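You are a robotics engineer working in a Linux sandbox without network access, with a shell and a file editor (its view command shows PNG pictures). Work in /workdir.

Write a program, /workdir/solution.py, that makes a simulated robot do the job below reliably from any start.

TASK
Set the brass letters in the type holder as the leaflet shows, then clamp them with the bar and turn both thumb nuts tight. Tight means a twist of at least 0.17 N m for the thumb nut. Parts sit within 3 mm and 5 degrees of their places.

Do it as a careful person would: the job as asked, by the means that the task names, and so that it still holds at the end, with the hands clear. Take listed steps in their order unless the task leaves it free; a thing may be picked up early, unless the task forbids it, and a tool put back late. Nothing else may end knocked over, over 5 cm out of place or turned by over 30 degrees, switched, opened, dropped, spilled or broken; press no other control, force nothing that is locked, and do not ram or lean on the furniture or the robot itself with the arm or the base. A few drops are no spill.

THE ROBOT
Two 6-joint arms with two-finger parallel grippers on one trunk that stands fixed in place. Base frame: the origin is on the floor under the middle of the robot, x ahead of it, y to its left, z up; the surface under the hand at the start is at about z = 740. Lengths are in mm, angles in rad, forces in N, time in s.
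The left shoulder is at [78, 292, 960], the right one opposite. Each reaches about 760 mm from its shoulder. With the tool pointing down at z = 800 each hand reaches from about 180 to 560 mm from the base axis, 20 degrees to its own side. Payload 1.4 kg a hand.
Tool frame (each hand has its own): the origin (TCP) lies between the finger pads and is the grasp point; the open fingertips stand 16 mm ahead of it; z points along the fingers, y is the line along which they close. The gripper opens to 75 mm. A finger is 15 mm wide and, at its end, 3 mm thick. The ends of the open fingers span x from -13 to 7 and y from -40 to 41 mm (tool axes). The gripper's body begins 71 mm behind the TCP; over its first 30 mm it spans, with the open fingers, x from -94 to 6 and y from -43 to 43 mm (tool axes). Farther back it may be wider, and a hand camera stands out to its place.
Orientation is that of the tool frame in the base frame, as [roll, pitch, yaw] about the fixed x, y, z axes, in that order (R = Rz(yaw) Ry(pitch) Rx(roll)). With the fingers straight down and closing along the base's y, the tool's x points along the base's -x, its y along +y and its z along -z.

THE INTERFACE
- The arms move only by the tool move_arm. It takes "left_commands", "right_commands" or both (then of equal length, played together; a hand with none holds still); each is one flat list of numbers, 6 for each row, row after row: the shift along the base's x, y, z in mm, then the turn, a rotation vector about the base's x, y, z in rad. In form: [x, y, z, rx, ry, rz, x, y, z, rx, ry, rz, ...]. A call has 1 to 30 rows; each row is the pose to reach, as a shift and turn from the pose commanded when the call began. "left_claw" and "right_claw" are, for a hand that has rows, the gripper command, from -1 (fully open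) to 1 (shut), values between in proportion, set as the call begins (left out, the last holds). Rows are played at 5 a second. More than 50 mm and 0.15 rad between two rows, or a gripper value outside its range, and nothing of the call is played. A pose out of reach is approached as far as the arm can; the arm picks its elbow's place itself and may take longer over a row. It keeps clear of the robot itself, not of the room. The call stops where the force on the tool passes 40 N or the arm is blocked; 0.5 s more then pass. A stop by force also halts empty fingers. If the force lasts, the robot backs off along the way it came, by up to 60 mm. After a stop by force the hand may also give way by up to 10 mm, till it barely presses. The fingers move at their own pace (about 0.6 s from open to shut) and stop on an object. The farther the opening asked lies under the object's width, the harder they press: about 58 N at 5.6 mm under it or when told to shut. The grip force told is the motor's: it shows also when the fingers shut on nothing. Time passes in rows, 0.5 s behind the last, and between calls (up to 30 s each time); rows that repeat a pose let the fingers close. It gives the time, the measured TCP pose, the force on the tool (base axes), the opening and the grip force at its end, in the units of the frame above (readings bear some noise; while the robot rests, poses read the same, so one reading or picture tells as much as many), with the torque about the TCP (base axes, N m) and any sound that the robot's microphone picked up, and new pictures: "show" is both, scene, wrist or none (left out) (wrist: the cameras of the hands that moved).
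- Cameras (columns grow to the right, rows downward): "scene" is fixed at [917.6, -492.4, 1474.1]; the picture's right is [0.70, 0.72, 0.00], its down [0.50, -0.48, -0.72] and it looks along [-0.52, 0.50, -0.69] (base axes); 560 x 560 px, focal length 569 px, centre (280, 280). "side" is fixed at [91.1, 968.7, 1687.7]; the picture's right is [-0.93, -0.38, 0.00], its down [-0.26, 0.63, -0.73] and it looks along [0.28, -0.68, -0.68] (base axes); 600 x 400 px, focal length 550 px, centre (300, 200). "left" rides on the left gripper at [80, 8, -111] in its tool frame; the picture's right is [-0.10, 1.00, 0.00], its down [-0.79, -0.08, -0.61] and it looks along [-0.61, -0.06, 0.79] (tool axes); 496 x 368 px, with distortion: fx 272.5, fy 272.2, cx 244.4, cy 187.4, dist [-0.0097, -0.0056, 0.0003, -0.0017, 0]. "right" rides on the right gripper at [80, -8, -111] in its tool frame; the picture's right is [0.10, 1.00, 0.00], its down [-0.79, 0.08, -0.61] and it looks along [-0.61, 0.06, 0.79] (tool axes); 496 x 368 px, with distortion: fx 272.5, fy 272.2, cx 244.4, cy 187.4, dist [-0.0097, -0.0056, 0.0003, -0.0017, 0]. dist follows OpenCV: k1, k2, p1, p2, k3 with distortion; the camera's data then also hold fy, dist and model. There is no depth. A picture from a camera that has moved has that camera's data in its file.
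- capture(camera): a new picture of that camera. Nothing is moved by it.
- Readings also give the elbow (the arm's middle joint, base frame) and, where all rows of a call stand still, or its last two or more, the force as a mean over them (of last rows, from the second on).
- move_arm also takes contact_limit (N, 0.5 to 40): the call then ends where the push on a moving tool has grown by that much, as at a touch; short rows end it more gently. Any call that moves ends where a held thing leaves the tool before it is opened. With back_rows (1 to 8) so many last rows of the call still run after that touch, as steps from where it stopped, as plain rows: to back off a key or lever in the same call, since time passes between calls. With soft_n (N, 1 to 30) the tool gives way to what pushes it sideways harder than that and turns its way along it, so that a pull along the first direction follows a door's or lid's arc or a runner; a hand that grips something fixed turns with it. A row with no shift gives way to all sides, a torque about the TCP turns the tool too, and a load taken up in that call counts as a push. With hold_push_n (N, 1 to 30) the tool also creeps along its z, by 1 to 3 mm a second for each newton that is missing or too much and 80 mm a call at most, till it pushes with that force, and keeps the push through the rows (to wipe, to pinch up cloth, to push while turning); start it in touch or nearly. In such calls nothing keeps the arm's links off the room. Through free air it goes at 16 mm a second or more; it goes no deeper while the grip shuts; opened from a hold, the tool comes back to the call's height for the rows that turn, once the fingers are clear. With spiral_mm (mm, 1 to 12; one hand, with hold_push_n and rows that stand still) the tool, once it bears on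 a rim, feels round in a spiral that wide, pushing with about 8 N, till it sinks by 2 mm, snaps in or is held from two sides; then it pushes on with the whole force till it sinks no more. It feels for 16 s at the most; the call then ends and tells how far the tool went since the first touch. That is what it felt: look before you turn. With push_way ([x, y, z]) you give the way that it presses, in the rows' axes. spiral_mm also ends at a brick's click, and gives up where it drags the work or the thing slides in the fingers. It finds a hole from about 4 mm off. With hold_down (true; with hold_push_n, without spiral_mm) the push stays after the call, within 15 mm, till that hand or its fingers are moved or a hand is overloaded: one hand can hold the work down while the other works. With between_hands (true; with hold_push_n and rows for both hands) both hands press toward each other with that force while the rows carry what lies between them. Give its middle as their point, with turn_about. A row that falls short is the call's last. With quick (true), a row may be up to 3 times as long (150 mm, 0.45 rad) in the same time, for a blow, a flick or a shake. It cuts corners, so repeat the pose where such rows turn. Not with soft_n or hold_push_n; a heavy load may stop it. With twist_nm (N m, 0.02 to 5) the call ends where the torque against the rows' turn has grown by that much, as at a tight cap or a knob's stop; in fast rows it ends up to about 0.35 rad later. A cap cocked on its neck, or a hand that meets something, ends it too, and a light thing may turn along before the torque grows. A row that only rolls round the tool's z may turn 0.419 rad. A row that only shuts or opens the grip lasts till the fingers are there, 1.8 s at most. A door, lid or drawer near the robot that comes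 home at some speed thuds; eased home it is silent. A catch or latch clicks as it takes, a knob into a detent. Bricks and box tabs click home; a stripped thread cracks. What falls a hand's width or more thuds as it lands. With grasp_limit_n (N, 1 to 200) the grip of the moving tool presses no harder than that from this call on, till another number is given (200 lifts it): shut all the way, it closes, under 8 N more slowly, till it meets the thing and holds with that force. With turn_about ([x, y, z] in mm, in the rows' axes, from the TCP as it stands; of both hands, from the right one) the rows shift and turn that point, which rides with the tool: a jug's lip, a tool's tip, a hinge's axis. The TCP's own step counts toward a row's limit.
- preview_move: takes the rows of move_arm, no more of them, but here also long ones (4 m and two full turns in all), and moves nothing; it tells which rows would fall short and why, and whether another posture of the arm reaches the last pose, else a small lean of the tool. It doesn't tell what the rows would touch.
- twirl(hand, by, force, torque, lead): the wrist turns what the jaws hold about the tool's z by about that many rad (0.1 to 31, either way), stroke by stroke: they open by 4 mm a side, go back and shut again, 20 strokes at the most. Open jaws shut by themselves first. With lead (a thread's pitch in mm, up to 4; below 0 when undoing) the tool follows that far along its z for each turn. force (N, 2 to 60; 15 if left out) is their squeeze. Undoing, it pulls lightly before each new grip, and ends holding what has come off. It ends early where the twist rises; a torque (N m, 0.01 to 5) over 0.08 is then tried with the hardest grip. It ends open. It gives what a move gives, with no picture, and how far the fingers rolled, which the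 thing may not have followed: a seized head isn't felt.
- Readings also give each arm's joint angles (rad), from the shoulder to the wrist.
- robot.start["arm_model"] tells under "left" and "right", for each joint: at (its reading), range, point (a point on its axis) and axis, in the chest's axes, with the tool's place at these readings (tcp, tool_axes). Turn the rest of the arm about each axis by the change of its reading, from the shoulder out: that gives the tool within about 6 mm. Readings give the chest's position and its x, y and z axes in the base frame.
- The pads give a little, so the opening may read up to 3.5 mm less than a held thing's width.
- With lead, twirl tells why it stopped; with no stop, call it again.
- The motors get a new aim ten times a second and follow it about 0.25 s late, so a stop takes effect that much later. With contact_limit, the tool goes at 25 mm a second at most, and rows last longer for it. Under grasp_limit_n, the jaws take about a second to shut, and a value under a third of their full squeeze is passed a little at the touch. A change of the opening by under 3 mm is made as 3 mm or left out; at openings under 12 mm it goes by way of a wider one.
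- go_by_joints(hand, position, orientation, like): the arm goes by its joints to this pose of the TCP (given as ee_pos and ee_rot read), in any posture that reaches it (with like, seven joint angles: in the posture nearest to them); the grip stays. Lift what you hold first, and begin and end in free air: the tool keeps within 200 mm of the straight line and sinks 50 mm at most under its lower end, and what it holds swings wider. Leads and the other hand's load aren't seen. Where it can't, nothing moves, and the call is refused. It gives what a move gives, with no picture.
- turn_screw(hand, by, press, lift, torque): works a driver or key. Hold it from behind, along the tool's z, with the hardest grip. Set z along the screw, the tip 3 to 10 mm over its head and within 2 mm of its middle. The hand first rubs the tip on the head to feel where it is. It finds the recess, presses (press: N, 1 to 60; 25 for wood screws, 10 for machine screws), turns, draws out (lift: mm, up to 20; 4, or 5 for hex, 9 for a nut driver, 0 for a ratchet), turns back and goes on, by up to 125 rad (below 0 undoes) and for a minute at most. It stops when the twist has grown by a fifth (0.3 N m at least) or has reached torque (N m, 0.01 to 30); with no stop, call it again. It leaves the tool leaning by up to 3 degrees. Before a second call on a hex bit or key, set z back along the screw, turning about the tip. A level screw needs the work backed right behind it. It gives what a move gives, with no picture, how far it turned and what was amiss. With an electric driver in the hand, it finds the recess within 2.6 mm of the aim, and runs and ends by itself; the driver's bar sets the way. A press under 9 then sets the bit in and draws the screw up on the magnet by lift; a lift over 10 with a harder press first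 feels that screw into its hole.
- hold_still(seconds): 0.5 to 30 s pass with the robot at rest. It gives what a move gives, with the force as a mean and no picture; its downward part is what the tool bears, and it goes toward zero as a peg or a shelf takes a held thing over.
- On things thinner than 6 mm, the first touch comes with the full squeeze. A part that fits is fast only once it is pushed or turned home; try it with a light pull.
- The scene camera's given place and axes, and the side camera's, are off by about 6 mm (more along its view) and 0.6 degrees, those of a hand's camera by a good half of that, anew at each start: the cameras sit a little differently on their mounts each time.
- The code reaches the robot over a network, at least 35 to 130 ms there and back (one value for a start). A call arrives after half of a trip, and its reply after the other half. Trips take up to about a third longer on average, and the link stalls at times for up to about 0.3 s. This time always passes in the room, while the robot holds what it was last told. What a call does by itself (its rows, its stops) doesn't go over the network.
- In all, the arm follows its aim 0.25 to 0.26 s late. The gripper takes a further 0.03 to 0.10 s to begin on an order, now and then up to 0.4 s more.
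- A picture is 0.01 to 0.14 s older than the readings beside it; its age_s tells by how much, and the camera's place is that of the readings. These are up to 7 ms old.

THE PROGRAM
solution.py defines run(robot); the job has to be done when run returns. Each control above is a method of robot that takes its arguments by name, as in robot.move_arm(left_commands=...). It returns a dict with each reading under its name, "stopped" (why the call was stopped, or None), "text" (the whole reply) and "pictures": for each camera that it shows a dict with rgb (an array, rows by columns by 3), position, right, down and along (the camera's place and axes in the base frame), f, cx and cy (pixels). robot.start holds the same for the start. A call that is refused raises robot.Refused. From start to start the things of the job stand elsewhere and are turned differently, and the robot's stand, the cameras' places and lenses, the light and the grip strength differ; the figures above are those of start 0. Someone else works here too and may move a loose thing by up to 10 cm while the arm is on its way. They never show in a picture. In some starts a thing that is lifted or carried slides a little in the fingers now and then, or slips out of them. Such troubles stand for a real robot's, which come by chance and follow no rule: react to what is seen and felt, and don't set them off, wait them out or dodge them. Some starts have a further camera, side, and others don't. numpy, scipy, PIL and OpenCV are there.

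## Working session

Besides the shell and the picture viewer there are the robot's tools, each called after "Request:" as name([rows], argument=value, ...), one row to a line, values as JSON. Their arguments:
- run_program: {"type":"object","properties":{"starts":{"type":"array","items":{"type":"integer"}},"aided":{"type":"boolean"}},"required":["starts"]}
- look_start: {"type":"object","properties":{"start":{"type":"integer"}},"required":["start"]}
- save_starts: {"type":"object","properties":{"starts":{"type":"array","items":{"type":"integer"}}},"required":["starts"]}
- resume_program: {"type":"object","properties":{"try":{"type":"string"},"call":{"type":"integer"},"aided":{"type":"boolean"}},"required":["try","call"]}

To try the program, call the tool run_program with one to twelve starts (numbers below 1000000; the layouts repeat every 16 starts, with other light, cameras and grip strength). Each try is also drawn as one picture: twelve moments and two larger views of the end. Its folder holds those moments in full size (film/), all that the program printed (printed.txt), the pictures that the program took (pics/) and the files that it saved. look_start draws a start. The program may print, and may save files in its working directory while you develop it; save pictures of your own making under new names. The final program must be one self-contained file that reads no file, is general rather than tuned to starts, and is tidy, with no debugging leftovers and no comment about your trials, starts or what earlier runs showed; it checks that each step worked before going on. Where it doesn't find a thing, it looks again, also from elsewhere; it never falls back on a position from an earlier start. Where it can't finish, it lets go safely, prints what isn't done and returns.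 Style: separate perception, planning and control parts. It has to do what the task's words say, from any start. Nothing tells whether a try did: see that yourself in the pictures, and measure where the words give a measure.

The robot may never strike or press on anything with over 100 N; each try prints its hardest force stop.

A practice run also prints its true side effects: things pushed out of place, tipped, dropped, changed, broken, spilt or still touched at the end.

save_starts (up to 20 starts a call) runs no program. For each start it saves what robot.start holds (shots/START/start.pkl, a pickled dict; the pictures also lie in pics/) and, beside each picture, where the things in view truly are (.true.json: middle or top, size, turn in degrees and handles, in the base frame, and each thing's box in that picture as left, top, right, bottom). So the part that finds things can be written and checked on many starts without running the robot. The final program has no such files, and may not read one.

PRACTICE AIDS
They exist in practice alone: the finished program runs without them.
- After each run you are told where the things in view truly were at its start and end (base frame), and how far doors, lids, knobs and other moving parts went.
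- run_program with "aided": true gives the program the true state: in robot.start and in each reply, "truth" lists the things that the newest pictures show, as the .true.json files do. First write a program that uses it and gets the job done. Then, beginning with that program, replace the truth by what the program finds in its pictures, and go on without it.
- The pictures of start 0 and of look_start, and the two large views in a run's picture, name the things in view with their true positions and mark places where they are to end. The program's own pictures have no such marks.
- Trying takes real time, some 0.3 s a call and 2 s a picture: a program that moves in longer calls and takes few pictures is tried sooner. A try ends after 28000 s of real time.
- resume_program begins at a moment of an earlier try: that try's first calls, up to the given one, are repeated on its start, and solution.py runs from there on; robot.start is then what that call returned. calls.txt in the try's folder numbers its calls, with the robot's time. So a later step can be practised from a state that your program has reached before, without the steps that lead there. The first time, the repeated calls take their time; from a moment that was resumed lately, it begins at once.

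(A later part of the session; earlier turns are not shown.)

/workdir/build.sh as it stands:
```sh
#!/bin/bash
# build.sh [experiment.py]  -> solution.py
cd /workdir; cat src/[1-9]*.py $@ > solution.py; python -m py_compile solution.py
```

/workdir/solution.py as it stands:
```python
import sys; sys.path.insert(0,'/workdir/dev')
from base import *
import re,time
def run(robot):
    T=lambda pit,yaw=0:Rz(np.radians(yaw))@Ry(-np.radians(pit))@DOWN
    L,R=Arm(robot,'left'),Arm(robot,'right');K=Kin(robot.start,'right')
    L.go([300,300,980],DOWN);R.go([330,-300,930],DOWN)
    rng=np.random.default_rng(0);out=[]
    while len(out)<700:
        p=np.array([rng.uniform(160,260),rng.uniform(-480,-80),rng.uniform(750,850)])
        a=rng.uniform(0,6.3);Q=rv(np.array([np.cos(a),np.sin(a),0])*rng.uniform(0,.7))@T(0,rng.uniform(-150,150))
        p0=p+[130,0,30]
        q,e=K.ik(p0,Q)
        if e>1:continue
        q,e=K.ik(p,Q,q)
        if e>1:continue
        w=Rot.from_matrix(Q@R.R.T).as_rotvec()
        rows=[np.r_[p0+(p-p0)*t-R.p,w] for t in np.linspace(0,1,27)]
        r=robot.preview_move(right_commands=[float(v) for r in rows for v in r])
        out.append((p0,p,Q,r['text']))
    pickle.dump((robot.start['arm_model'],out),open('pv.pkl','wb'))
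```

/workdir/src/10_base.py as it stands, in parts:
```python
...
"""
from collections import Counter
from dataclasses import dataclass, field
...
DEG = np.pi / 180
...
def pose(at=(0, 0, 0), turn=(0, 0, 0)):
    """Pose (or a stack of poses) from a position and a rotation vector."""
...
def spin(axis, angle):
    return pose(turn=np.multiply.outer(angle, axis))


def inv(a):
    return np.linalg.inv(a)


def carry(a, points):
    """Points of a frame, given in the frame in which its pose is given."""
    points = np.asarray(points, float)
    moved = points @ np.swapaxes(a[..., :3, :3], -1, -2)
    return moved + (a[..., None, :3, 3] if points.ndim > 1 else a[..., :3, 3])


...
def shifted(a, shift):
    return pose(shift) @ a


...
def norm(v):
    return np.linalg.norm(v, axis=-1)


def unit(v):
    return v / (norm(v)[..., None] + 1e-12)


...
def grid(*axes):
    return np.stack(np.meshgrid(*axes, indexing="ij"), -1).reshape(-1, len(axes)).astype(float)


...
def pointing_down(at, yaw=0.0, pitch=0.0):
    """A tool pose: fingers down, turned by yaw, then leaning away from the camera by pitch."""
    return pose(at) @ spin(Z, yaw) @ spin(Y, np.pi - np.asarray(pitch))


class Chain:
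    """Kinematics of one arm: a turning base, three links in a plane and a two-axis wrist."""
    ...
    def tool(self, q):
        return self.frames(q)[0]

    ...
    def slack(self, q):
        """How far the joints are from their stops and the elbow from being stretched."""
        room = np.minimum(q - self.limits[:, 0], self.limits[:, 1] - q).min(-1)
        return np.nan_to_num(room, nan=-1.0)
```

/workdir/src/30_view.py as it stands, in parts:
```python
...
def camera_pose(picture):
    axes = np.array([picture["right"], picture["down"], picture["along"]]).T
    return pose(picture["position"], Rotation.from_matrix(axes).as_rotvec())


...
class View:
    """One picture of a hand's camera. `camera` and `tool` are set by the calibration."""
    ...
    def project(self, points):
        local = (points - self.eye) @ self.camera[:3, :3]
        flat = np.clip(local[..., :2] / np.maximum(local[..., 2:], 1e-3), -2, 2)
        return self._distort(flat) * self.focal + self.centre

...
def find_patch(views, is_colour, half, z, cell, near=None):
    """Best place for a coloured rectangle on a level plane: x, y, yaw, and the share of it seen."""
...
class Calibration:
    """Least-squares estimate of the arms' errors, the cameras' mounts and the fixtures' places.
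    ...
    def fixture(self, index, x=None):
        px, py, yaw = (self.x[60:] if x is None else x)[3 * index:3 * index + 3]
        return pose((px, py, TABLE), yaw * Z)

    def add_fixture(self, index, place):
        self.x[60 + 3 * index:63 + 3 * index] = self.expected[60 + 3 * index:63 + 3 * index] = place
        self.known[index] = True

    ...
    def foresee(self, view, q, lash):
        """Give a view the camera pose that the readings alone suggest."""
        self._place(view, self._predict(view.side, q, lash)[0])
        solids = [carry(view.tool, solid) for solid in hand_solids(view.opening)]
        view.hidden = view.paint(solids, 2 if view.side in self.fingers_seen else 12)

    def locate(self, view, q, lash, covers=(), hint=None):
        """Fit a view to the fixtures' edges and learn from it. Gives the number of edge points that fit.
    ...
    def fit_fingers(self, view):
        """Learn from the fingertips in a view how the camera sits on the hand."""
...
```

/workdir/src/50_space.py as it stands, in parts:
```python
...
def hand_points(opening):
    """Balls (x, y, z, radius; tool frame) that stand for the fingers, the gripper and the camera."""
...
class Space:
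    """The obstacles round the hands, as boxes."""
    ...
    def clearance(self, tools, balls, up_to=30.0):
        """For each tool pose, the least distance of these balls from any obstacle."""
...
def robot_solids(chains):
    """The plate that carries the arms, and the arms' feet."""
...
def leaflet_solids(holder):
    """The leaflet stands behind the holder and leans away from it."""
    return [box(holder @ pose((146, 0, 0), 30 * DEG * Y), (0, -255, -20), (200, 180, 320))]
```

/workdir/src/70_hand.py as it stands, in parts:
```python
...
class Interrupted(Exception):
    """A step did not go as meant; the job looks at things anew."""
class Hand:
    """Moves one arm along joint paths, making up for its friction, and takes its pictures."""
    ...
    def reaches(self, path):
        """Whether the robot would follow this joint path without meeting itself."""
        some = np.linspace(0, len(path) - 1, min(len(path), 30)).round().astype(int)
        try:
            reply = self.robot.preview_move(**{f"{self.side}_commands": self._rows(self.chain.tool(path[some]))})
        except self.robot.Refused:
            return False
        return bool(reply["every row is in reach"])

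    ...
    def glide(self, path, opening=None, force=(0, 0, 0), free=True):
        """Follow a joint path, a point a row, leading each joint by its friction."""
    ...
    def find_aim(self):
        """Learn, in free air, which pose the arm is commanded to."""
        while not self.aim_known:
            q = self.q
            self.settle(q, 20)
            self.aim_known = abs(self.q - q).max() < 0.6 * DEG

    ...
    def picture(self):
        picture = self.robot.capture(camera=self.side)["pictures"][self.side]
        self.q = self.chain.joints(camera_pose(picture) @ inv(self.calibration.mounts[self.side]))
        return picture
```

```bash
cd /workdir; cat > src/45_world.py <<'E'
class World:
    """What the program believes about the table."""

    def __init__(self, start):
        self.chains = {side: Chain(start, side) for side in SIDES}
        mounts = {}
        for side in SIDES:
            turn = Rotation.from_euler("xyz", start[f"{side}_ee_rot"]).as_rotvec()
            mounts[side] = inv(pose(start[f"{side}_ee_pos"], turn)) @ camera_pose(start["pictures"][side])
        self.calibration = Calibration(self.chains, mounts)
        self.things = []

    @property
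    def holder(self):
        return self.calibration.fixture(0)

    def space(self, without=()):
        solids = robot_solids(self.chains)
        if self.calibration.known[0]:
            solids += leaflet_solids(self.holder)
            solids.append(box(self.holder, (-HOLDER_HALF[0], -HOLDER_HALF[1], 0), (*HOLDER_HALF, SPINE)))
            solids += [box(self.holder, (-3, y - 3, 0), (3, y + 3, STUD_TOP)) for y in (-STUD_Y, STUD_Y)]
        half = np.add(FELT_HALF, TRAY_BORDER)
        for index in (1, 2):
            if self.calibration.known[index]:
                solids.append(box(self.calibration.fixture(index), (*-half, 0), (*half, FELT - TABLE)))
        return Space(solids)


E
cat > src/55_route.py <<'E'
CRUISE = TABLE + 62  # above this height nothing stands on the table


def joint_line(a, b, step=0.085):
    """Joint path from a to b that starts and ends gently."""
    count = int(np.max(abs(b - a) * [1.3, 1.3, 1.1, 0.8, 0.8, 0.7]) / step * 1.3) + 3
    t = np.arange(1, count + 1) / count
    return a + np.outer(0.4 * t + 0.6 * t * t * (3 - 2 * t), b - a)


def plan_route(calibration, side, space, balls, start, goal):
    """Joint paths from start to goal that keep clear of everything, the best first."""
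    chain = calibration.chains[side]
    ends = calibration.tool(side, np.array([start, goal]))
    ways = [[]]
    for shift in ((0, 0, 35), (0, 0, 80), (45, 0, 30), (80, 0, 70)):
        lifted = calibration.joints(side, shifted(ends, shift))
        lifted = [q for q in lifted if chain.slack(q) > 0.03]
        ways += [[q] for q in lifted] + [lifted]
    for azimuth in (start[0], (start[0] + goal[0]) / 2, goal[0]):
        middle = np.array([azimuth, 0.15, 1.65, 1.15, 0, (start[5] + goal[5]) / 2])
        ways += [way[:1] + [middle] + way[1:] for way in ways[:13:3]]
    needed = min(14.0, space.clearance(ends, balls).min() - 0.5)
    for way in ways:
        stops = [start, *way, goal]
        path = np.vstack([joint_line(a, b) for a, b in zip(stops, stops[1:])])
        tools = calibration.tool(side, path)
        from_ends = norm(tools[:, None, :3, 3] - ends[:, :3, 3]).min(1)
        if (space.clearance(tools, balls) >= np.minimum(needed + 0.2 * from_ends, 16.0)).all():
            yield path


def plan_vantage(calibration, side, space, balls, q, target, distance, sight=-Z, yaw=None):
    """Joint angles from which the camera sees a target well, looking along `sight` if it can; best first."""
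    chain, mount = calibration.chains[side], calibration.mount(side)
    yaws, pitches, rolls = (grid(np.arange(-180, 180, 15), np.arange(-45, 46, 10), np.arange(-45, 46, 15)) * DEG).T
    tools = pointing_down((0, 0, 0), yaws, pitches) @ spin(X, rolls)
    ray = unit(np.array([-0.33, 0, 1]))
    tools[:, :3, 3] = target - tools[:, :3, :3] @ (mount[:3, 3] + distance * ray)
    joints = calibration.joints(side, tools)
    cost = np.arccos(np.clip(tools[:, :3, :3] @ ray @ sight, -1, 1)) + 0.06 * np.nan_to_num(norm(joints - q))
    if yaw is not None:
        cost += 0.5 * abs(np.angle(np.exp(1j * (yaws - yaw))))
    order = [k for k in np.argsort(cost) if chain.slack(joints[k]) > 0.1 and joints[k, 2] > 0.55][:150]
    if not order:
        return []
    low = (carry(tools[order], balls[:, :3])[..., 2] - balls[:, 3]).min(1)
    return joints[order][(space.clearance(tools[order], balls) > 15) & (low > CRUISE - 8)]


E
cat > src/80_skills.py <<'E'
# ======================================================================================
# Control: going about and looking
# ======================================================================================


class Worker:
    """The two hands and the steps they can do."""

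    def __init__(self, robot):
        self.robot = robot
        self.world = World(robot.start)
        self.calibration = self.world.calibration
        self.hands = {side: Hand(robot, side, self.world.chains[side], self.calibration) for side in SIDES}
        self.out = set(SIDES)  # hands that are not parked

    def balls(self, hand):
        return hand_points(hand.opening)

    def travel(self, hand, goals, opening=None, without=()):
        """Go to the first of these joint goals that has a clear route. Tells whether one had."""
        for side in self.out - {hand.side}:
            self.park(self.hands[side])
        self.out.add(hand.side)
        return self._move(hand, goals, opening, without)

    def _move(self, hand, goals, opening=None, without=()):
        space, balls = self.world.space(without), self.balls(hand)
        for goal in goals[:12]:
            routes = plan_route(self.calibration, hand.side, space, balls, hand.q, goal)
            for path, _ in zip(routes, range(4)):
                if hand.reaches(path):
                    hand.glide(path, opening)
                    return True
        return False

    def park(self, hand):
        outward = np.sign(hand.chain.base[1])
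        if not self._move(hand, [hand.chain.joints(pointing_down((290, 420 * outward, 960), 0.4 * outward))]):
            raise Interrupted(f"the {hand.side} arm finds no way to its rest")
        self.out.discard(hand.side)

    def look(self, hand):
        view = View(hand.picture(), hand.side, hand.opening)
        view.support = self.calibration.locate(view, hand.q, hand.lash)
        return view

    def look_at(self, hand, target, distance, sight=-Z, yaw=None):
        """Go where the camera sees a point and take a picture; None if this hand cannot."""
        goals = plan_vantage(self.calibration, hand.side, self.world.space(), self.balls(hand), hand.q,
                             np.asarray(target, float), distance, unit(np.asarray(sight, float)), yaw)
        return self.look(hand) if self.travel(hand, goals) else None

    def find_holder(self, hand):
        """Find the holder by its red stripe, and calibrate this hand on it."""
        calibration, outward = self.calibration, np.sign(hand.chain.base[1])
        places = [self.world.holder[:3, 3]] if calibration.known[0] else []
        places += [(x, y, TABLE) for y in (-50, 150, -250) for x in (440, 540, 340)]
        middle = (STRIPE[0] + STRIPE[1]) / 2
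        for place in places:
            goals = plan_vantage(calibration, hand.side, self.world.space(), self.balls(hand), hand.q,
                                 np.subtract(place, (30, 0, 0)), 390, unit(np.array([0.45, -0.25 * outward, -1])), 0.0)
            if not self.travel(hand, goals):
                continue
            hand.find_aim()
            view = View(hand.picture(), hand.side, hand.opening)
            calibration.foresee(view, hand.q, hand.lash)
            found, share = find_patch([view], is_red, np.array([3.1, STRIPE[2]]), TABLE + RAIL, 2.0)
            if share < 0.6:
                continue
            holder = pose((*found[:2], TABLE), found[2] * Z) @ pose((-middle, 0, 0))
            if not any(calibration.records.values()):
                calibration.add_fixture(0, [*holder[:2, 3], found[2]])
            ends = np.array([[middle, y, RAIL] for y in (-100, 100)])
            if calibration.locate(view, hand.q, hand.lash, hint=(ends, view.project(carry(holder, ends)))) > 100:
                break
        else:
            raise Interrupted("the type holder was not found")
        views = [view]
        for y, distance, sight, yaw in ((0, 300, (0.5, -0.3, -1), 0), (20, 270, (0.2, -0.6, -1), -45),
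                                        (0, 220, (0.1, -0.5, -1), -90), (70, 240, (0.5, -0.1, -1), -60),
                                        (60, 220, (0.6, -0.2, -1), 25), (90, 260, (0.3, 0, -1), -10)):
            views.append(self.look_at(hand, carry(self.world.holder, (0, y * outward, RAIL)), distance,
                                      np.multiply(sight, (1, outward, 1)), yaw * outward * DEG))
        return [view for view in views if view]

    def scan_tray(self, hand, turn=0.0):
        """Pictures that cover the tray on this hand's side and the table round it."""
        calibration, outward = self.calibration, np.sign(hand.chain.base[1])
        index, views = 1 + SIDES.index(hand.side), []
        aside = lambda points: carry(inv(self.world.holder), points)[..., 1] * outward > HOLDER_HALF[1]
        for x, y, yaw in ((-30, 290, 0), (-100, 290, 20), (40, 290, -20), (-30, 400, 0), (-30, 220, 0)):
            if calibration.known[index]:
                break
            views.append(self.look_at(hand, carry(self.world.holder, (x, y * outward, 0)), 400, yaw=yaw * outward * DEG))
            found, share = find_patch([view for view in views if view], is_blue, np.array(FELT_HALF), FELT, 4.0, aside)
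            if share > 0.6:
                calibration.add_fixture(index, found)
                views[-1] = self.look(hand)
        if not calibration.known[index]:
            raise Interrupted(f"the {hand.side} tray was not found")
        for x, y in ((-150, -90), (-150, 90), (-20, 100), (120, 90), (120, -90), (-20, -90)):
            target = carry(calibration.fixture(index), (x, y * outward, 20))
            views.append(self.look_at(hand, target, 270, yaw=turn))
        return [view for view in views if view]

    def learn_fingers(self, hand, views):
        """The fingers stay dark while the background changes: fit the camera to their outline."""
        blend = copy(views[0])
        blend.rgb = np.percentile([view.rgb for view in views], 75, axis=0).astype(np.float32)
        return self.calibration.fit_fingers(blend)


E
sed -i 's/^from collections import Counter/from collections import Counter\nfrom copy import copy/' src/10_base.py
cat > dev/rec.py <<'E'
# ---- dev only
import pickle,time
np.set_printoptions(precision=2,suppress=True,linewidth=190)
REC=[];TAG=['']
_pic=Hand.picture
def _picture(self):
    p=_pic(self);REC.append(dict(side=self.side,pic=p,q=self.q.copy(),lash=self.lash.copy(),opening=self.opening,tag=TAG[0],t=self.reply['clock']));return p
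Hand.picture=_picture
_loc=Calibration.locate
def _locate(self,view,*a,**k):
    n=_loc(self,view,*a,**k);REC[-1].update(camera=view.camera,tool=view.tool,n=n,x=self.x.copy());return n
Calibration.locate=_locate
def dump(w):
    for r in REC:r['png']=cv2.imencode('.png',r['pic']['rgb'])[1];r['pic']={k:v for k,v in r['pic'].items() if k!='rgb'}
    st={k:v for k,v in w.robot.start.items()}
    pickle.dump(dict(start=st,rec=REC,cal=w.calibration.__dict__),open('rec.pkl','wb'))
E
cat > e1.py <<'E'
def run(robot):
    w=Worker(robot);t0=time.time();cal=w.calibration
    try:
        for side in SIDES[::-1]:
            h=w.hands[side];TAG[0]='holder';V=w.find_holder(h);print(side,'fingers',w.learn_fingers(h,V))
            TAG[0]='tray';V+=w.scan_tray(h);print([getattr(v,'support',-1) for v in V],h.stickiness,h.reply['clock'],time.time()-t0)
        print(cal.x[60:])
        tr=robot.start['truth'];tr={(t['name'],tuple(t['centre'])):t for t in tr}.values()
        H=[t for t in tr if 'holder' in t['name']][0];M=w.world.holder@pose((-H['centre'][0],-H['centre'][1],-740))
        rng=np.random.default_rng(0)
        for t in sorted(tr,key=lambda t:t['centre'][1]):
            if 'holder' in t['name']:continue
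            p=carry(M,t['centre']);h=w.hands['left' if t['centre'][1]>H['centre'][1] else 'right'];TAG[0]=t['name']+str(t['centre'])
            if 'bar' in t['name']:
                for dx in(-100,0,100):w.look_at(h,p+[dx,0,0],200,yaw=rng.uniform(-1,1))
            elif t['tilt']:
                for a in rng.uniform(0,6.3)+np.array([0,2.1,4.2]):w.look_at(h,p,185,(np.cos(a),np.sin(a),-1.3))
                w.look_at(h,p,185)
            else:w.look_at(h,p+[0,0,15],150)
    finally:
        h=w.hands['left'];print(h.reply['clock'],time.time()-t0,[x.stickiness for x in w.hands.values()]);cal.chains=None;dump(w)
E
./build.sh dev/rec.py e1.py
```

```text
(no output)
```

Request:
run_program(starts=[0,13,15], aided=true)

```text
start 0: the program crashed; ended at 0 s after 4 calls; force stops 0; side effects: none; picture: runs/013_start0/film.png
truly, at the start (base frame, mm): type holder middle [480.0, -5.0, 758.0], turned -90.0 degrees; letter o block middle [311.0, 354.0, 763.0], turned 70.0 degrees; letter r block middle [412.0, 258.0, 763.0], turned -102.0 degrees; letter r block middle [547.0, -220.0, 763.0], turned -90.0 degrees; letter a block middle [536.0, 395.0, 763.0], turned -89.0 degrees; letter v block middle [352.0, -220.0, 763.0], turned -90.0 degrees; letter e block middle [618.0, 265.0, 749.0], turned 98.0 degrees; letter l block middle [413.0, 293.0, 763.0], turned -91.0 degrees; letter a block middle [537.0, 218.0, 763.0], turned -90.0 degrees; letter t block middle [417.0, -220.0, 763.0], turned -90.0 degrees; letter e block middle [324.0, 152.0, 750.0], turned -7.0 degrees; letter l block middle [264.0, 256.0, 750.0], turned 110.0 degrees; letter i block middle [464.0, 436.0, 746.0], turned -51.0 degrees; letter e block middle [529.0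, 256.0, 763.0], turned -138.0 degrees; letter r block middle [482.0, -220.0, 763.0], turned -90.0 degrees; clamp bar middle [450.0, -370.0, 760.0], turned 0.0 degrees
truly, at the end (base frame, mm): type holder middle [480.0, -5.0, 758.0], turned -90.0 degrees; letter o block middle [311.0, 354.0, 763.0], turned 70.0 degrees; letter r block middle [412.0, 258.0, 763.0], turned -102.0 degrees; letter r block middle [547.0, -220.0, 763.0], turned -90.0 degrees; letter a block middle [536.0, 395.0, 763.0], turned -89.0 degrees; letter v block middle [352.0, -220.0, 763.0], turned -90.0 degrees; letter e block middle [618.0, 265.0, 749.0], turned 98.0 degrees; letter l block middle [413.0, 293.0, 763.0], turned -91.0 degrees; letter a block middle [537.0, 218.0, 763.0], turned -90.0 degrees; letter t block middle [417.0, -220.0, 763.0], turned -90.0 degrees; letter e block middle [324.0, 152.0, 750.0], turned -7.0 degrees; letter l block middle [264.0, 256.0, 750.0], turned 110.0 degrees; letter i block middle [464.0, 436.0, 746.0], turned -51.0 degrees; letter e block middle [529.0, 256.0, 763.0], turned -138.0 degrees; letter r block middle [482.0, -220.0, 763.0], turned -90.0 degrees; clamp bar middle [450.0, -370.0, 760.0], turned 0.0 degrees
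0.0 0.7770729064941406 [array([1., 1., 1., 1., 1., 1.]), array([1., 1., 1., 1., 1., 1.])]
Traceback (most recent call last):
  File "solution.py", line 1016, in run
    h=w.hands[side];TAG[0]='holder';V=w.find_holder(h);print(side,'fingers',w.learn_fingers(h,V))
                                      ~~~~~~~~~~~~~^^^
  File "solution.py", line 945, in find_holder
    if not self.travel(hand, goals):
           ~~~~~~~~~~~^^^^^^^^^^^^^
  File "solution.py", line 905, in travel
    self.park(self.hands[side])
    ~~~~~~~~~^^^^^^^^^^^^^^^^^^
  File "solution.py", line 922, in park
    raise Interrupted(f"the {hand.side} arm finds no way to its rest")
<run_path>.Interrupted: the left arm finds no way to its rest

start 13: the program crashed; ended at 0 s after 4 calls; force stops 0; side effects: none; picture: runs/013_start13/film.png
truly, at the start (base frame, mm): type holder middle [380.0, -55.0, 758.0], turned -90.0 degrees; letter o block middle [178.0, 261.0, 750.0], turned 129.0 degrees; letter r block middle [321.0, 246.0, 763.0], turned -28.0 degrees; letter r block middle [447.0, -270.0, 763.0], turned -90.0 degrees; letter a block middle [421.0, 299.0, 763.0], turned -44.0 degrees; letter v block middle [252.0, -270.0, 763.0], turned -90.0 degrees; letter e block middle [397.0, 247.0, 763.0], turned -33.0 degrees; letter l block middle [435.0, 167.0, 763.0], turned 21.0 degrees; letter a block middle [177.0, 178.0, 750.0], turned -2.0 degrees; letter t block middle [193.0, -489.0, 755.0], turned 178.0 degrees; letter e block middle [342.0, 135.0, 763.0], turned -69.0 degrees; letter l block middle [179.0, 221.0, 755.0], turned 99.0 degrees; letter i block middle [283.0, 271.0, 763.0], turned 149.0 degrees; letter e block middle [517.0, 224.0, 749.0], turned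 -168.0 degrees; letter r block middle [417.0, -505.0, 755.0], turned 19.0 degrees; clamp bar middle [350.0, -420.0, 760.0], turned 0.0 degrees
truly, at the end (base frame, mm): type holder middle [380.0, -55.0, 758.0], turned -90.0 degrees; letter o block middle [178.0, 261.0, 750.0], turned 129.0 degrees; letter r block middle [321.0, 246.0, 763.0], turned -28.0 degrees; letter r block middle [447.0, -270.0, 763.0], turned -90.0 degrees; letter a block middle [421.0, 299.0, 763.0], turned -44.0 degrees; letter v block middle [252.0, -270.0, 763.0], turned -90.0 degrees; letter e block middle [397.0, 247.0, 763.0], turned -33.0 degrees; letter l block middle [435.0, 167.0, 763.0], turned 21.0 degrees; letter a block middle [177.0, 178.0, 750.0], turned -2.0 degrees; letter t block middle [193.0, -489.0, 755.0], turned 178.0 degrees; letter e block middle [342.0, 135.0, 763.0], turned -69.0 degrees; letter l block middle [179.0, 221.0, 755.0], turned 99.0 degrees; letter i block middle [283.0, 271.0, 763.0], turned 149.0 degrees; letter e block middle [517.0, 224.0, 749.0], turned -168.0 degrees; letter r block middle [417.0, -505.0, 755.0], turned 19.0 degrees; clamp bar middle [350.0, -420.0, 760.0], turned 0.0 degrees
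0.0 0.8342399597167969 [array([1., 1., 1., 1., 1., 1.]), array([1., 1., 1., 1., 1., 1.])]
Traceback (most recent call last):
  File "solution.py", line 1016, in run
    h=w.hands[side];TAG[0]='holder';V=w.find_holder(h);print(side,'fingers',w.learn_fingers(h,V))
                                      ~~~~~~~~~~~~~^^^
  File "solution.py", line 945, in find_holder
    if not self.travel(hand, goals):
           ~~~~~~~~~~~^^^^^^^^^^^^^
  File "solution.py", line 905, in travel
    self.park(self.hands[side])
    ~~~~~~~~~^^^^^^^^^^^^^^^^^^
  File "solution.py", line 922, in park
    raise Interrupted(f"the {hand.side} arm finds no way to its rest")
<run_path>.Interrupted: the left arm finds no way to its rest

start 15: the program crashed; ended at 0 s after 4 calls; force stops 0; side effects: none; picture: runs/013_start15/film.png
truly, at the start (base frame, mm): type holder middle [430.0, -105.0, 758.0], turned -90.0 degrees; letter o block middle [277.0, 280.0, 763.0], turned 99.0 degrees; letter r block middle [303.0, 120.0, 763.0], turned -90.0 degrees; letter r block middle [483.0, -550.0, 755.0], turned -167.0 degrees; letter a block middle [345.0, 277.0, 763.0], turned -92.0 degrees; letter v block middle [237.0, -391.0, 758.0], turned -115.0 degrees; letter e block middle [364.0, 173.0, 763.0], turned 164.0 degrees; letter l block middle [572.0, 158.0, 748.0], turned -158.0 degrees; letter a block middle [465.0, 160.0, 763.0], turned -141.0 degrees; letter t block middle [367.0, -320.0, 763.0], turned -90.0 degrees; letter e block middle [512.0, 209.0, 763.0], turned -160.0 degrees; letter l block middle [234.0, 99.0, 755.0], turned 57.0 degrees; letter i block middle [374.0, 45.0, 746.0], turned 104.0 degrees; letter e block middle [215.0, 166.0, 750.0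], turned 100.0 degrees; letter r block middle [432.0, -320.0, 763.0], turned -90.0 degrees; clamp bar middle [400.0, -470.0, 760.0], turned 0.0 degrees
truly, at the end (base frame, mm): type holder middle [430.0, -105.0, 758.0], turned -90.0 degrees; letter o block middle [277.0, 280.0, 763.0], turned 99.0 degrees; letter r block middle [303.0, 120.0, 763.0], turned -90.0 degrees; letter r block middle [483.0, -550.0, 755.0], turned -167.0 degrees; letter a block middle [345.0, 277.0, 763.0], turned -92.0 degrees; letter v block middle [237.0, -391.0, 758.0], turned -115.0 degrees; letter e block middle [364.0, 173.0, 763.0], turned 164.0 degrees; letter l block middle [572.0, 158.0, 748.0], turned -158.0 degrees; letter a block middle [465.0, 160.0, 763.0], turned -141.0 degrees; letter t block middle [367.0, -320.0, 763.0], turned -90.0 degrees; letter e block middle [512.0, 209.0, 763.0], turned -160.0 degrees; letter l block middle [234.0, 99.0, 755.0], turned 57.0 degrees; letter i block middle [374.0, 45.0, 746.0], turned 104.0 degrees; letter e block middle [215.0, 166.0, 750.0], turned 100.0 degrees; letter r block middle [432.0, -320.0, 763.0], turned -90.0 degrees; clamp bar middle [400.0, -470.0, 760.0], turned 0.0 degrees
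0.0 0.7074215412139893 [array([1., 1., 1., 1., 1., 1.]), array([1., 1., 1., 1., 1., 1.])]
Traceback (most recent call last):
  File "solution.py", line 1016, in run
    h=w.hands[side];TAG[0]='holder';V=w.find_holder(h);print(side,'fingers',w.learn_fingers(h,V))
                                      ~~~~~~~~~~~~~^^^
  File "solution.py", line 945, in find_holder
    if not self.travel(hand, goals):
           ~~~~~~~~~~~^^^^^^^^^^^^^
  File "solution.py", line 905, in travel
    self.park(self.hands[side])
    ~~~~~~~~~^^^^^^^^^^^^^^^^^^
  File "solution.py", line 922, in park
    raise Interrupted(f"the {hand.side} arm finds no way to its rest")
<run_path>.Interrupted: the left arm finds no way to its rest
```

```bash
cd /workdir; sed -i 's/return bool(reply\["every row is in reach"\])/return "every row is in reach" in reply["text"]/' src/70_hand.py; wc -l src/*; ./build.sh dev/rec.py e1.py
```

```text
  156 src/10_base.py
   98 src/20_kit.py
  345 src/30_view.py
   29 src/45_world.py
   72 src/50_space.py
   50 src/55_route.py
  133 src/70_hand.py
  112 src/80_skills.py
  995 total
```

Request:
run_program(starts=[13], aided=true)

```text
start 13: the program ran to its end; ended at 198 s after 142 calls; force stops 0; side effects: none; picture: runs/014_start13/film.png
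truly, at the start (base frame, mm): type holder middle [380.0, -55.0, 758.0], turned -90.0 degrees; letter o block middle [178.0, 261.0, 750.0], turned 129.0 degrees; letter r block middle [321.0, 246.0, 763.0], turned -28.0 degrees; letter r block middle [447.0, -270.0, 763.0], turned -90.0 degrees; letter a block middle [421.0, 299.0, 763.0], turned -44.0 degrees; letter v block middle [252.0, -270.0, 763.0], turned -90.0 degrees; letter e block middle [397.0, 247.0, 763.0], turned -33.0 degrees; letter l block middle [435.0, 167.0, 763.0], turned 21.0 degrees; letter a block middle [177.0, 178.0, 750.0], turned -2.0 degrees; letter t block middle [193.0, -489.0, 755.0], turned 178.0 degrees; letter e block middle [342.0, 135.0, 763.0], turned -69.0 degrees; letter l block middle [179.0, 221.0, 755.0], turned 99.0 degrees; letter i block middle [283.0, 271.0, 763.0], turned 149.0 degrees; letter e block middle [517.0, 224.0, 749.0], turned -168.0 degrees; letter r block middle [417.0, -505.0, 755.0], turned 19.0 degrees; clamp bar middle [350.0, -420.0, 760.0], turned 0.0 degrees
truly, at the end (base frame, mm): type holder middle [380.0, -55.0, 758.0], turned -90.0 degrees; letter o block middle [178.0, 261.0, 750.0], turned 129.0 degrees; letter r block middle [321.0, 246.0, 763.0], turned -28.0 degrees; letter r block middle [447.0, -270.0, 763.0], turned -90.0 degrees; letter a block middle [421.0, 299.0, 763.0], turned -44.0 degrees; letter v block middle [252.0, -270.0, 763.0], turned -90.0 degrees; letter e block middle [397.0, 247.0, 763.0], turned -33.0 degrees; letter l block middle [435.0, 167.0, 763.0], turned 21.0 degrees; letter a block middle [177.0, 178.0, 750.0], turned -2.0 degrees; letter t block middle [193.0, -489.0, 755.0], turned 178.0 degrees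; letter e block middle [342.0, 135.0, 763.0], turned -69.0 degrees; letter l block middle [179.0, 221.0, 755.0], turned 99.0 degrees; letter i block middle [283.0, 271.0, 763.0], turned 149.0 degrees; letter e block middle [517.0, 224.0, 749.0], turned -168.0 degrees; letter r block middle [417.0, -505.0, 755.0], turned 19.0 degrees; clamp bar middle [350.0, -420.0, 760.0], turned 0.0 degrees
right fingers True
[-1, 242, 190, 184, 173, 216, 174, 311, 205, 159, 82, 35, 49, 228] [1.3  1.18 1.11 1.06 1.03 1.09] 60.4 52.01917839050293
left fingers True
[-1, 332, 276, 219, 208, 244, 278, 316, 199, 134, 93, 57, 82, 274] [1.2  1.08 1.2  1.03 1.05 1.2 ] 126.1 108.62305569648743
[ 376.55  -62.06   -0.02  351.41  229.12   -0.02  340.3  -352.04   -0.02]
198.3 169.47638082504272 [array([1.32, 1.08, 1.23, 1.04, 1.09, 1.15]), array([1.48, 1.2 , 1.14, 1.19, 1.08, 1.13])]
```

```bash
cd /workdir && ls && wc -l src/*.py dev/*.py e1.py
```

```text
__pycache__
build.sh
dev
e1.py
fit1.pkl
fit1.py
fit2.py
fit3.pkl
fit3.py
fit4.py
mont.py
pics
runs
shots
solution.py
src
start0
t1.py
t10.py
t11.py
t12.py
t13.py
t2.py
t3.py
t4.py
t5.py
t6.py
t7.py
t8.py
t9.py
truth.py
  156 src/10_base.py
   98 src/20_kit.py
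  345 src/30_view.py
   29 src/45_world.py
   72 src/50_space.py
   50 src/55_route.py
  133 src/70_hand.py
  112 src/80_skills.py
   69 dev/base.py
   35 dev/geo.py
   14 dev/lib.py
   16 dev/rec.py
   21 e1.py
 1150 total
```

```bash
cd /workdir && cat src/10_base.py src/20_kit.py
```

```text
"""Sets the brass letters in the type holder, lays the clamp bar and tightens both thumb nuts.

Parts: geometry and knowledge of the kit, perception, planning, control, and the job itself.
Lengths are in mm, angles in rad, forces in N. Poses are 4 x 4 matrices in the base frame.
"""
from collections import Counter
from copy import copy
from dataclasses import dataclass, field

import cv2
import numpy as np
from scipy.ndimage import map_coordinates
from scipy.spatial.transform import Rotation

# ======================================================================================
# Geometry
# ======================================================================================

DEG = np.pi / 180
X, Y, Z = np.eye(3)


def pose(at=(0, 0, 0), turn=(0, 0, 0)):
    """Pose (or a stack of poses) from a position and a rotation vector."""
    at, turn = np.broadcast_arrays(np.asarray(at, float), np.asarray(turn, float))
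    out = np.zeros(at.shape[:-1] + (4, 4))
    out[..., :3, :3] = Rotation.from_rotvec(turn.reshape(-1, 3).copy()).as_matrix().reshape(at.shape + (3,))
    out[..., :3, 3] = at
    out[..., 3, 3] = 1
    return out


def spin(axis, angle):
    return pose(turn=np.multiply.outer(angle, axis))


def inv(a):
    return np.linalg.inv(a)


def carry(a, points):
    """Points of a frame, given in the frame in which its pose is given."""
    points = np.asarray(points, float)
    moved = points @ np.swapaxes(a[..., :3, :3], -1, -2)
    return moved + (a[..., None, :3, 3] if points.ndim > 1 else a[..., :3, 3])


def nudge(a, step):
    """Shift a pose by step[:3] and turn it about its own origin by step[3:] (outer axes)."""
    step = np.asarray(step, float)
    out = pose(turn=step[..., 3:]) @ a
    out[..., :3, 3] = a[..., :3, 3] + step[..., :3]
    return out


def shifted(a, shift):
    return pose(shift) @ a


def gap(a, b):
    """The step that nudges pose b onto pose a."""
    turn = a[..., :3, :3] @ np.swapaxes(b[..., :3, :3], -1, -2)
    vector = Rotation.from_matrix(turn.reshape(-1, 3, 3)).as_rotvec().reshape(turn.shape[:-1])
    return np.concatenate([a[..., :3, 3] - b[..., :3, 3], vector], -1)


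def norm(v):
    return np.linalg.norm(v, axis=-1)


def unit(v):
    return v / (norm(v)[..., None] + 1e-12)


def heading(v):
    return np.arctan2(v[..., 1], v[..., 0])


def grid(*axes):
    return np.stack(np.meshgrid(*axes, indexing="ij"), -1).reshape(-1, len(axes)).astype(float)


def lever(offset):
    """Matrices that give the motion of points at these offsets for a step of their body."""
    offset = np.asarray(offset, float)
    turned = np.swapaxes(np.cross(np.eye(3), offset[..., None, :]), -1, -2)
    return np.concatenate([np.broadcast_to(np.eye(3), turned.shape), turned], -1)


def pointing_down(at, yaw=0.0, pitch=0.0):
    """A tool pose: fingers down, turned by yaw, then leaning away from the camera by pitch."""
    return pose(at) @ spin(Z, yaw) @ spin(Y, np.pi - np.asarray(pitch))


class Chain:
    """Kinematics of one arm: a turning base, three links in a plane and a two-axis wrist."""

    LINKS = np.array([[20.0, 0, 0], [0, 0, 264], [-60, 0, 245], [0, 0, 74]])
    TOOL = np.array([44.1, 0, 166.3])
    MASSES = np.array([0.7, 1.2, 0.95, 0.85, 0.4])  # kg at shoulder, elbow, wrist, its centre, tool

    def __init__(self, start, side):
        model = start["arm_model"][side]
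        chest = np.array(start["chest position"], float)
        self.base = chest + [*model["point"][0][:2], model["point"][1][2]]
        self.limits = np.array(model["range"], float)[[0, 1, 3, 4, 5, 6]]
        self.limits[0] = -2.2, 2.2
        self.limits[4] -= np.pi / 2

    def frames(self, q):
        """Tool pose, and a point on the axis and the axis of each joint."""
        q = np.asarray(q, float)
        frame = pose(self.base) @ spin(Z, q[..., 0])
        points, axes = [frame[..., :3, 3]], [frame[..., :3, 2]]
        for joint, (link, axis) in enumerate(zip([*self.LINKS, 0 * Z], [Y, Y, Y, X, Z]), 1):
            frame = frame @ pose(link, np.multiply.outer(q[..., joint], axis))
            points.append(frame[..., :3, 3])
            axes.append(frame[..., :3, :3] @ axis)
        return frame @ pose(self.TOOL), np.stack(points, -2), np.stack(axes, -2)

    def tool(self, q):
        return self.frames(q)[0]

    def mechanics(self, q):
        """Tool pose, Jacobian, and the torques (N m) that the arm's weight puts on its joints."""
        tool, points, axes = self.frames(q)
        reach = tool[..., None, :3, 3] - points
        jacobian = np.swapaxes(np.concatenate([np.cross(axes, reach), axes], -1), -1, -2)
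        spots = np.concatenate([points[..., 1:5, :], carry(tool, [[-35, 0, -85]])], -2)
        arms = np.cross(axes[..., None, :], spots[..., None, :, :] - points[..., None, :])[..., 2]
        borne = np.arange(5) >= np.array([0, 0, 1, 2, 3, 4])[:, None]
        return tool, jacobian, -0.00981 * (arms * borne) @ self.MASSES

    def joints(self, tool):
        """Joint angles for tool poses; NaN where the arm is too short."""
        wrist = carry(tool, -self.TOOL) - self.base
        q1 = heading(wrist)
        rest = (spin(Z, -q1) @ tool)[..., :3, :3]
        pitch = np.arctan2(rest[..., 0, 2], rest[..., 2, 2]) % (2 * np.pi)
        q5 = -np.arcsin(np.clip(rest[..., 1, 2], -1, 1))
        q6 = np.arctan2(rest[..., 1, 0], rest[..., 1, 1])
        links = self.LINKS[:, 2] + 1j * self.LINKS[:, 0]
        span = wrist[..., 2] + 1j * norm(wrist[..., :2]) - links[0] - links[3] * np.exp(1j * pitch)
        upper, fore = abs(links[1]), abs(links[2])
        cosine = (abs(span) ** 2 - upper ** 2 - fore ** 2) / (2 * upper * fore)
        bend = np.arccos(np.where(abs(cosine) < 1, cosine, np.nan))
        q2 = np.angle(span) - np.angle(upper + fore * np.exp(1j * bend))
        q3 = bend - np.angle(links[2])
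        return np.stack([q1, q2, q3, pitch - q2 - q3, q5, q6], -1)

    def slack(self, q):
        """How far the joints are from their stops and the elbow from being stretched."""
        room = np.minimum(q - self.limits[:, 0], self.limits[:, 1] - q).min(-1)
        return np.nan_to_num(room, nan=-1.0)


# ======================================================================================
# What is known of the hand, the kit and the leaflet
# ======================================================================================

SIDES = ("left", "right")
OPEN = 75.0
TIP = 16.0  # the fingertips stand this far ahead of the TCP
TABLE, FELT = 740.0, 748.0

# The holder's frame lies under its middle; x points from the red stripe to the far slot.
HOLDER_HALF = (43.0, 135.0)
FLOOR, RAIL, SPINE, STUD_TOP = 6.0, 16.0, 17.0, 37.0
SLOT_INNER, SLOT_OUTER = 8.5, 32.3
STRIPE = (-40.7, -34.5, 125.5)
STUD_Y = 115.0
FELT_HALF, TRAY_BORDER = (139.0, 104.0), 6.0

# The leaflet: each word runs from -y to +y in its slot, glyph tops toward +x.
ROWS = (("ORRAVEL", 1, 70.2), ("ATELIER", -1, 63.8))  # word, side of the spine, half length

# Kinds of edges: the change of colour on going outward across them.
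DARK, LIGHT, BLUE, RED, BRASS = range(5)
EDGE_COLOURS = np.array([[1 / 3, 1 / 3, 1 / 3], [-1 / 3, -1 / 3, -1 / 3], [0.5, 0, -0.5], [-0.5, 0.5, 0],
                         [-0.5, -0.5, 1]], np.float32)


@dataclass
class Outline:
    """Points on the edges of a body, each with the edge's direction, outward side and kind."""

    points: np.ndarray
    along: np.ndarray
    outward: np.ndarray
    kind: np.ndarray

    @staticmethod
    def of(edges, spacing):
        rows = []
        for a, b, outward, kind in edges:
            a, b = np.array(a, float), np.array(b, float)
            count = max(1, int(norm(b - a) / spacing))
            for t in (np.arange(count) + 0.75) / (count + 0.5):
                rows.append([*(a + t * (b - a)), *unit(b - a), *outward, kind])
        rows = np.array(rows).reshape(-1, 10)
        return Outline(rows[:, :3], rows[:, 3:6], rows[:, 6:9], rows[:, 9].astype(int))

    def at(self, place):
        turn = place[:3, :3].T
        return Outline(carry(place, self.points), self.along @ turn, self.outward @ turn, self.kind)

    def __getitem__(self, keep):
        return Outline(self.points[keep], self.along[keep], self.outward[keep], self.kind[keep])


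def rectangle(x0, x1, half_y, z, kind):
    return [((x0, -half_y, z), (x0, half_y, z), -X, kind), ((x1, -half_y, z), (x1, half_y, z), X, kind),
            ((x0, -half_y, z), (x1, -half_y, z), -Y, kind), ((x0, half_y, z), (x1, half_y, z), Y, kind)]


def holder_outline():
    edges = rectangle(*STRIPE, RAIL, RED)
    x, y = HOLDER_HALF
    for _, s, half in ROWS:
        inner, outer = s * SLOT_INNER, s * SLOT_OUTER
        edges.append(((s * x, -y, RAIL), (s * x, y, RAIL), s * X, DARK))
        edges.append(((outer, -half, RAIL), (outer, half, RAIL), -s * X, LIGHT))
        edges.append(((inner, -half, SPINE), (inner, half, SPINE), s * X, LIGHT))
        for end in (1, -1):
            edges.append(((inner, end * y, RAIL), (s * x, end * y, RAIL), end * Y, DARK))
            edges.append(((inner, end * half, RAIL), (outer, end * half, RAIL), -end * Y, LIGHT))
    return Outline.of(edges, 4.0)


TRAY_OUTLINE = Outline.of(rectangle(-FELT_HALF[0], *FELT_HALF, FELT - TABLE, BLUE), 6.0)
FIXTURE_OUTLINES = (holder_outline(), TRAY_OUTLINE, TRAY_OUTLINE)  # holder, left tray, right tray


def finger_outline(opening):
    """The edges of both fingertips that the hand's own camera sees against the background."""
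    edges, y = [], opening / 2
    for s in (1, -1):
        edges += [((7, s * (y + 2.55), 14.5), (7, s * (y + 5.17), 0), s * Y, DARK),
                  ((5, s * (y + 0.23), 15.5), (-7, s * (y + 0.4), 15.5), -s * Y, DARK),
                  ((5.8, s * (y + 0.5), TIP), (5.8, s * (y + 1.3), TIP), X, DARK),
                  ((5.8, s * (y + 0.9), TIP), (5.8, s * (y + 1.7), TIP), X, DARK)]
    return Outline.of(edges, 1.0)


def hand_solids(opening):
    """Convex pieces that cover what the hand hides from its camera (tool frame)."""
    solids = [grid([-96, 8], [-45, 45], [-69, -101])]
    for s in (1, -1):
        y = opening / 2
        for levels in (((16, -7, 3), (-6, -22, 8)), ((-6, -22, 8), (-45, -58, 20)), ((-45, -58, 20), (-76, -96, 32))):
            solids.append(np.vstack([grid([7, x], [s * y, s * (y + thick)], [z]) for z, x, thick in levels]))
    return solids
```

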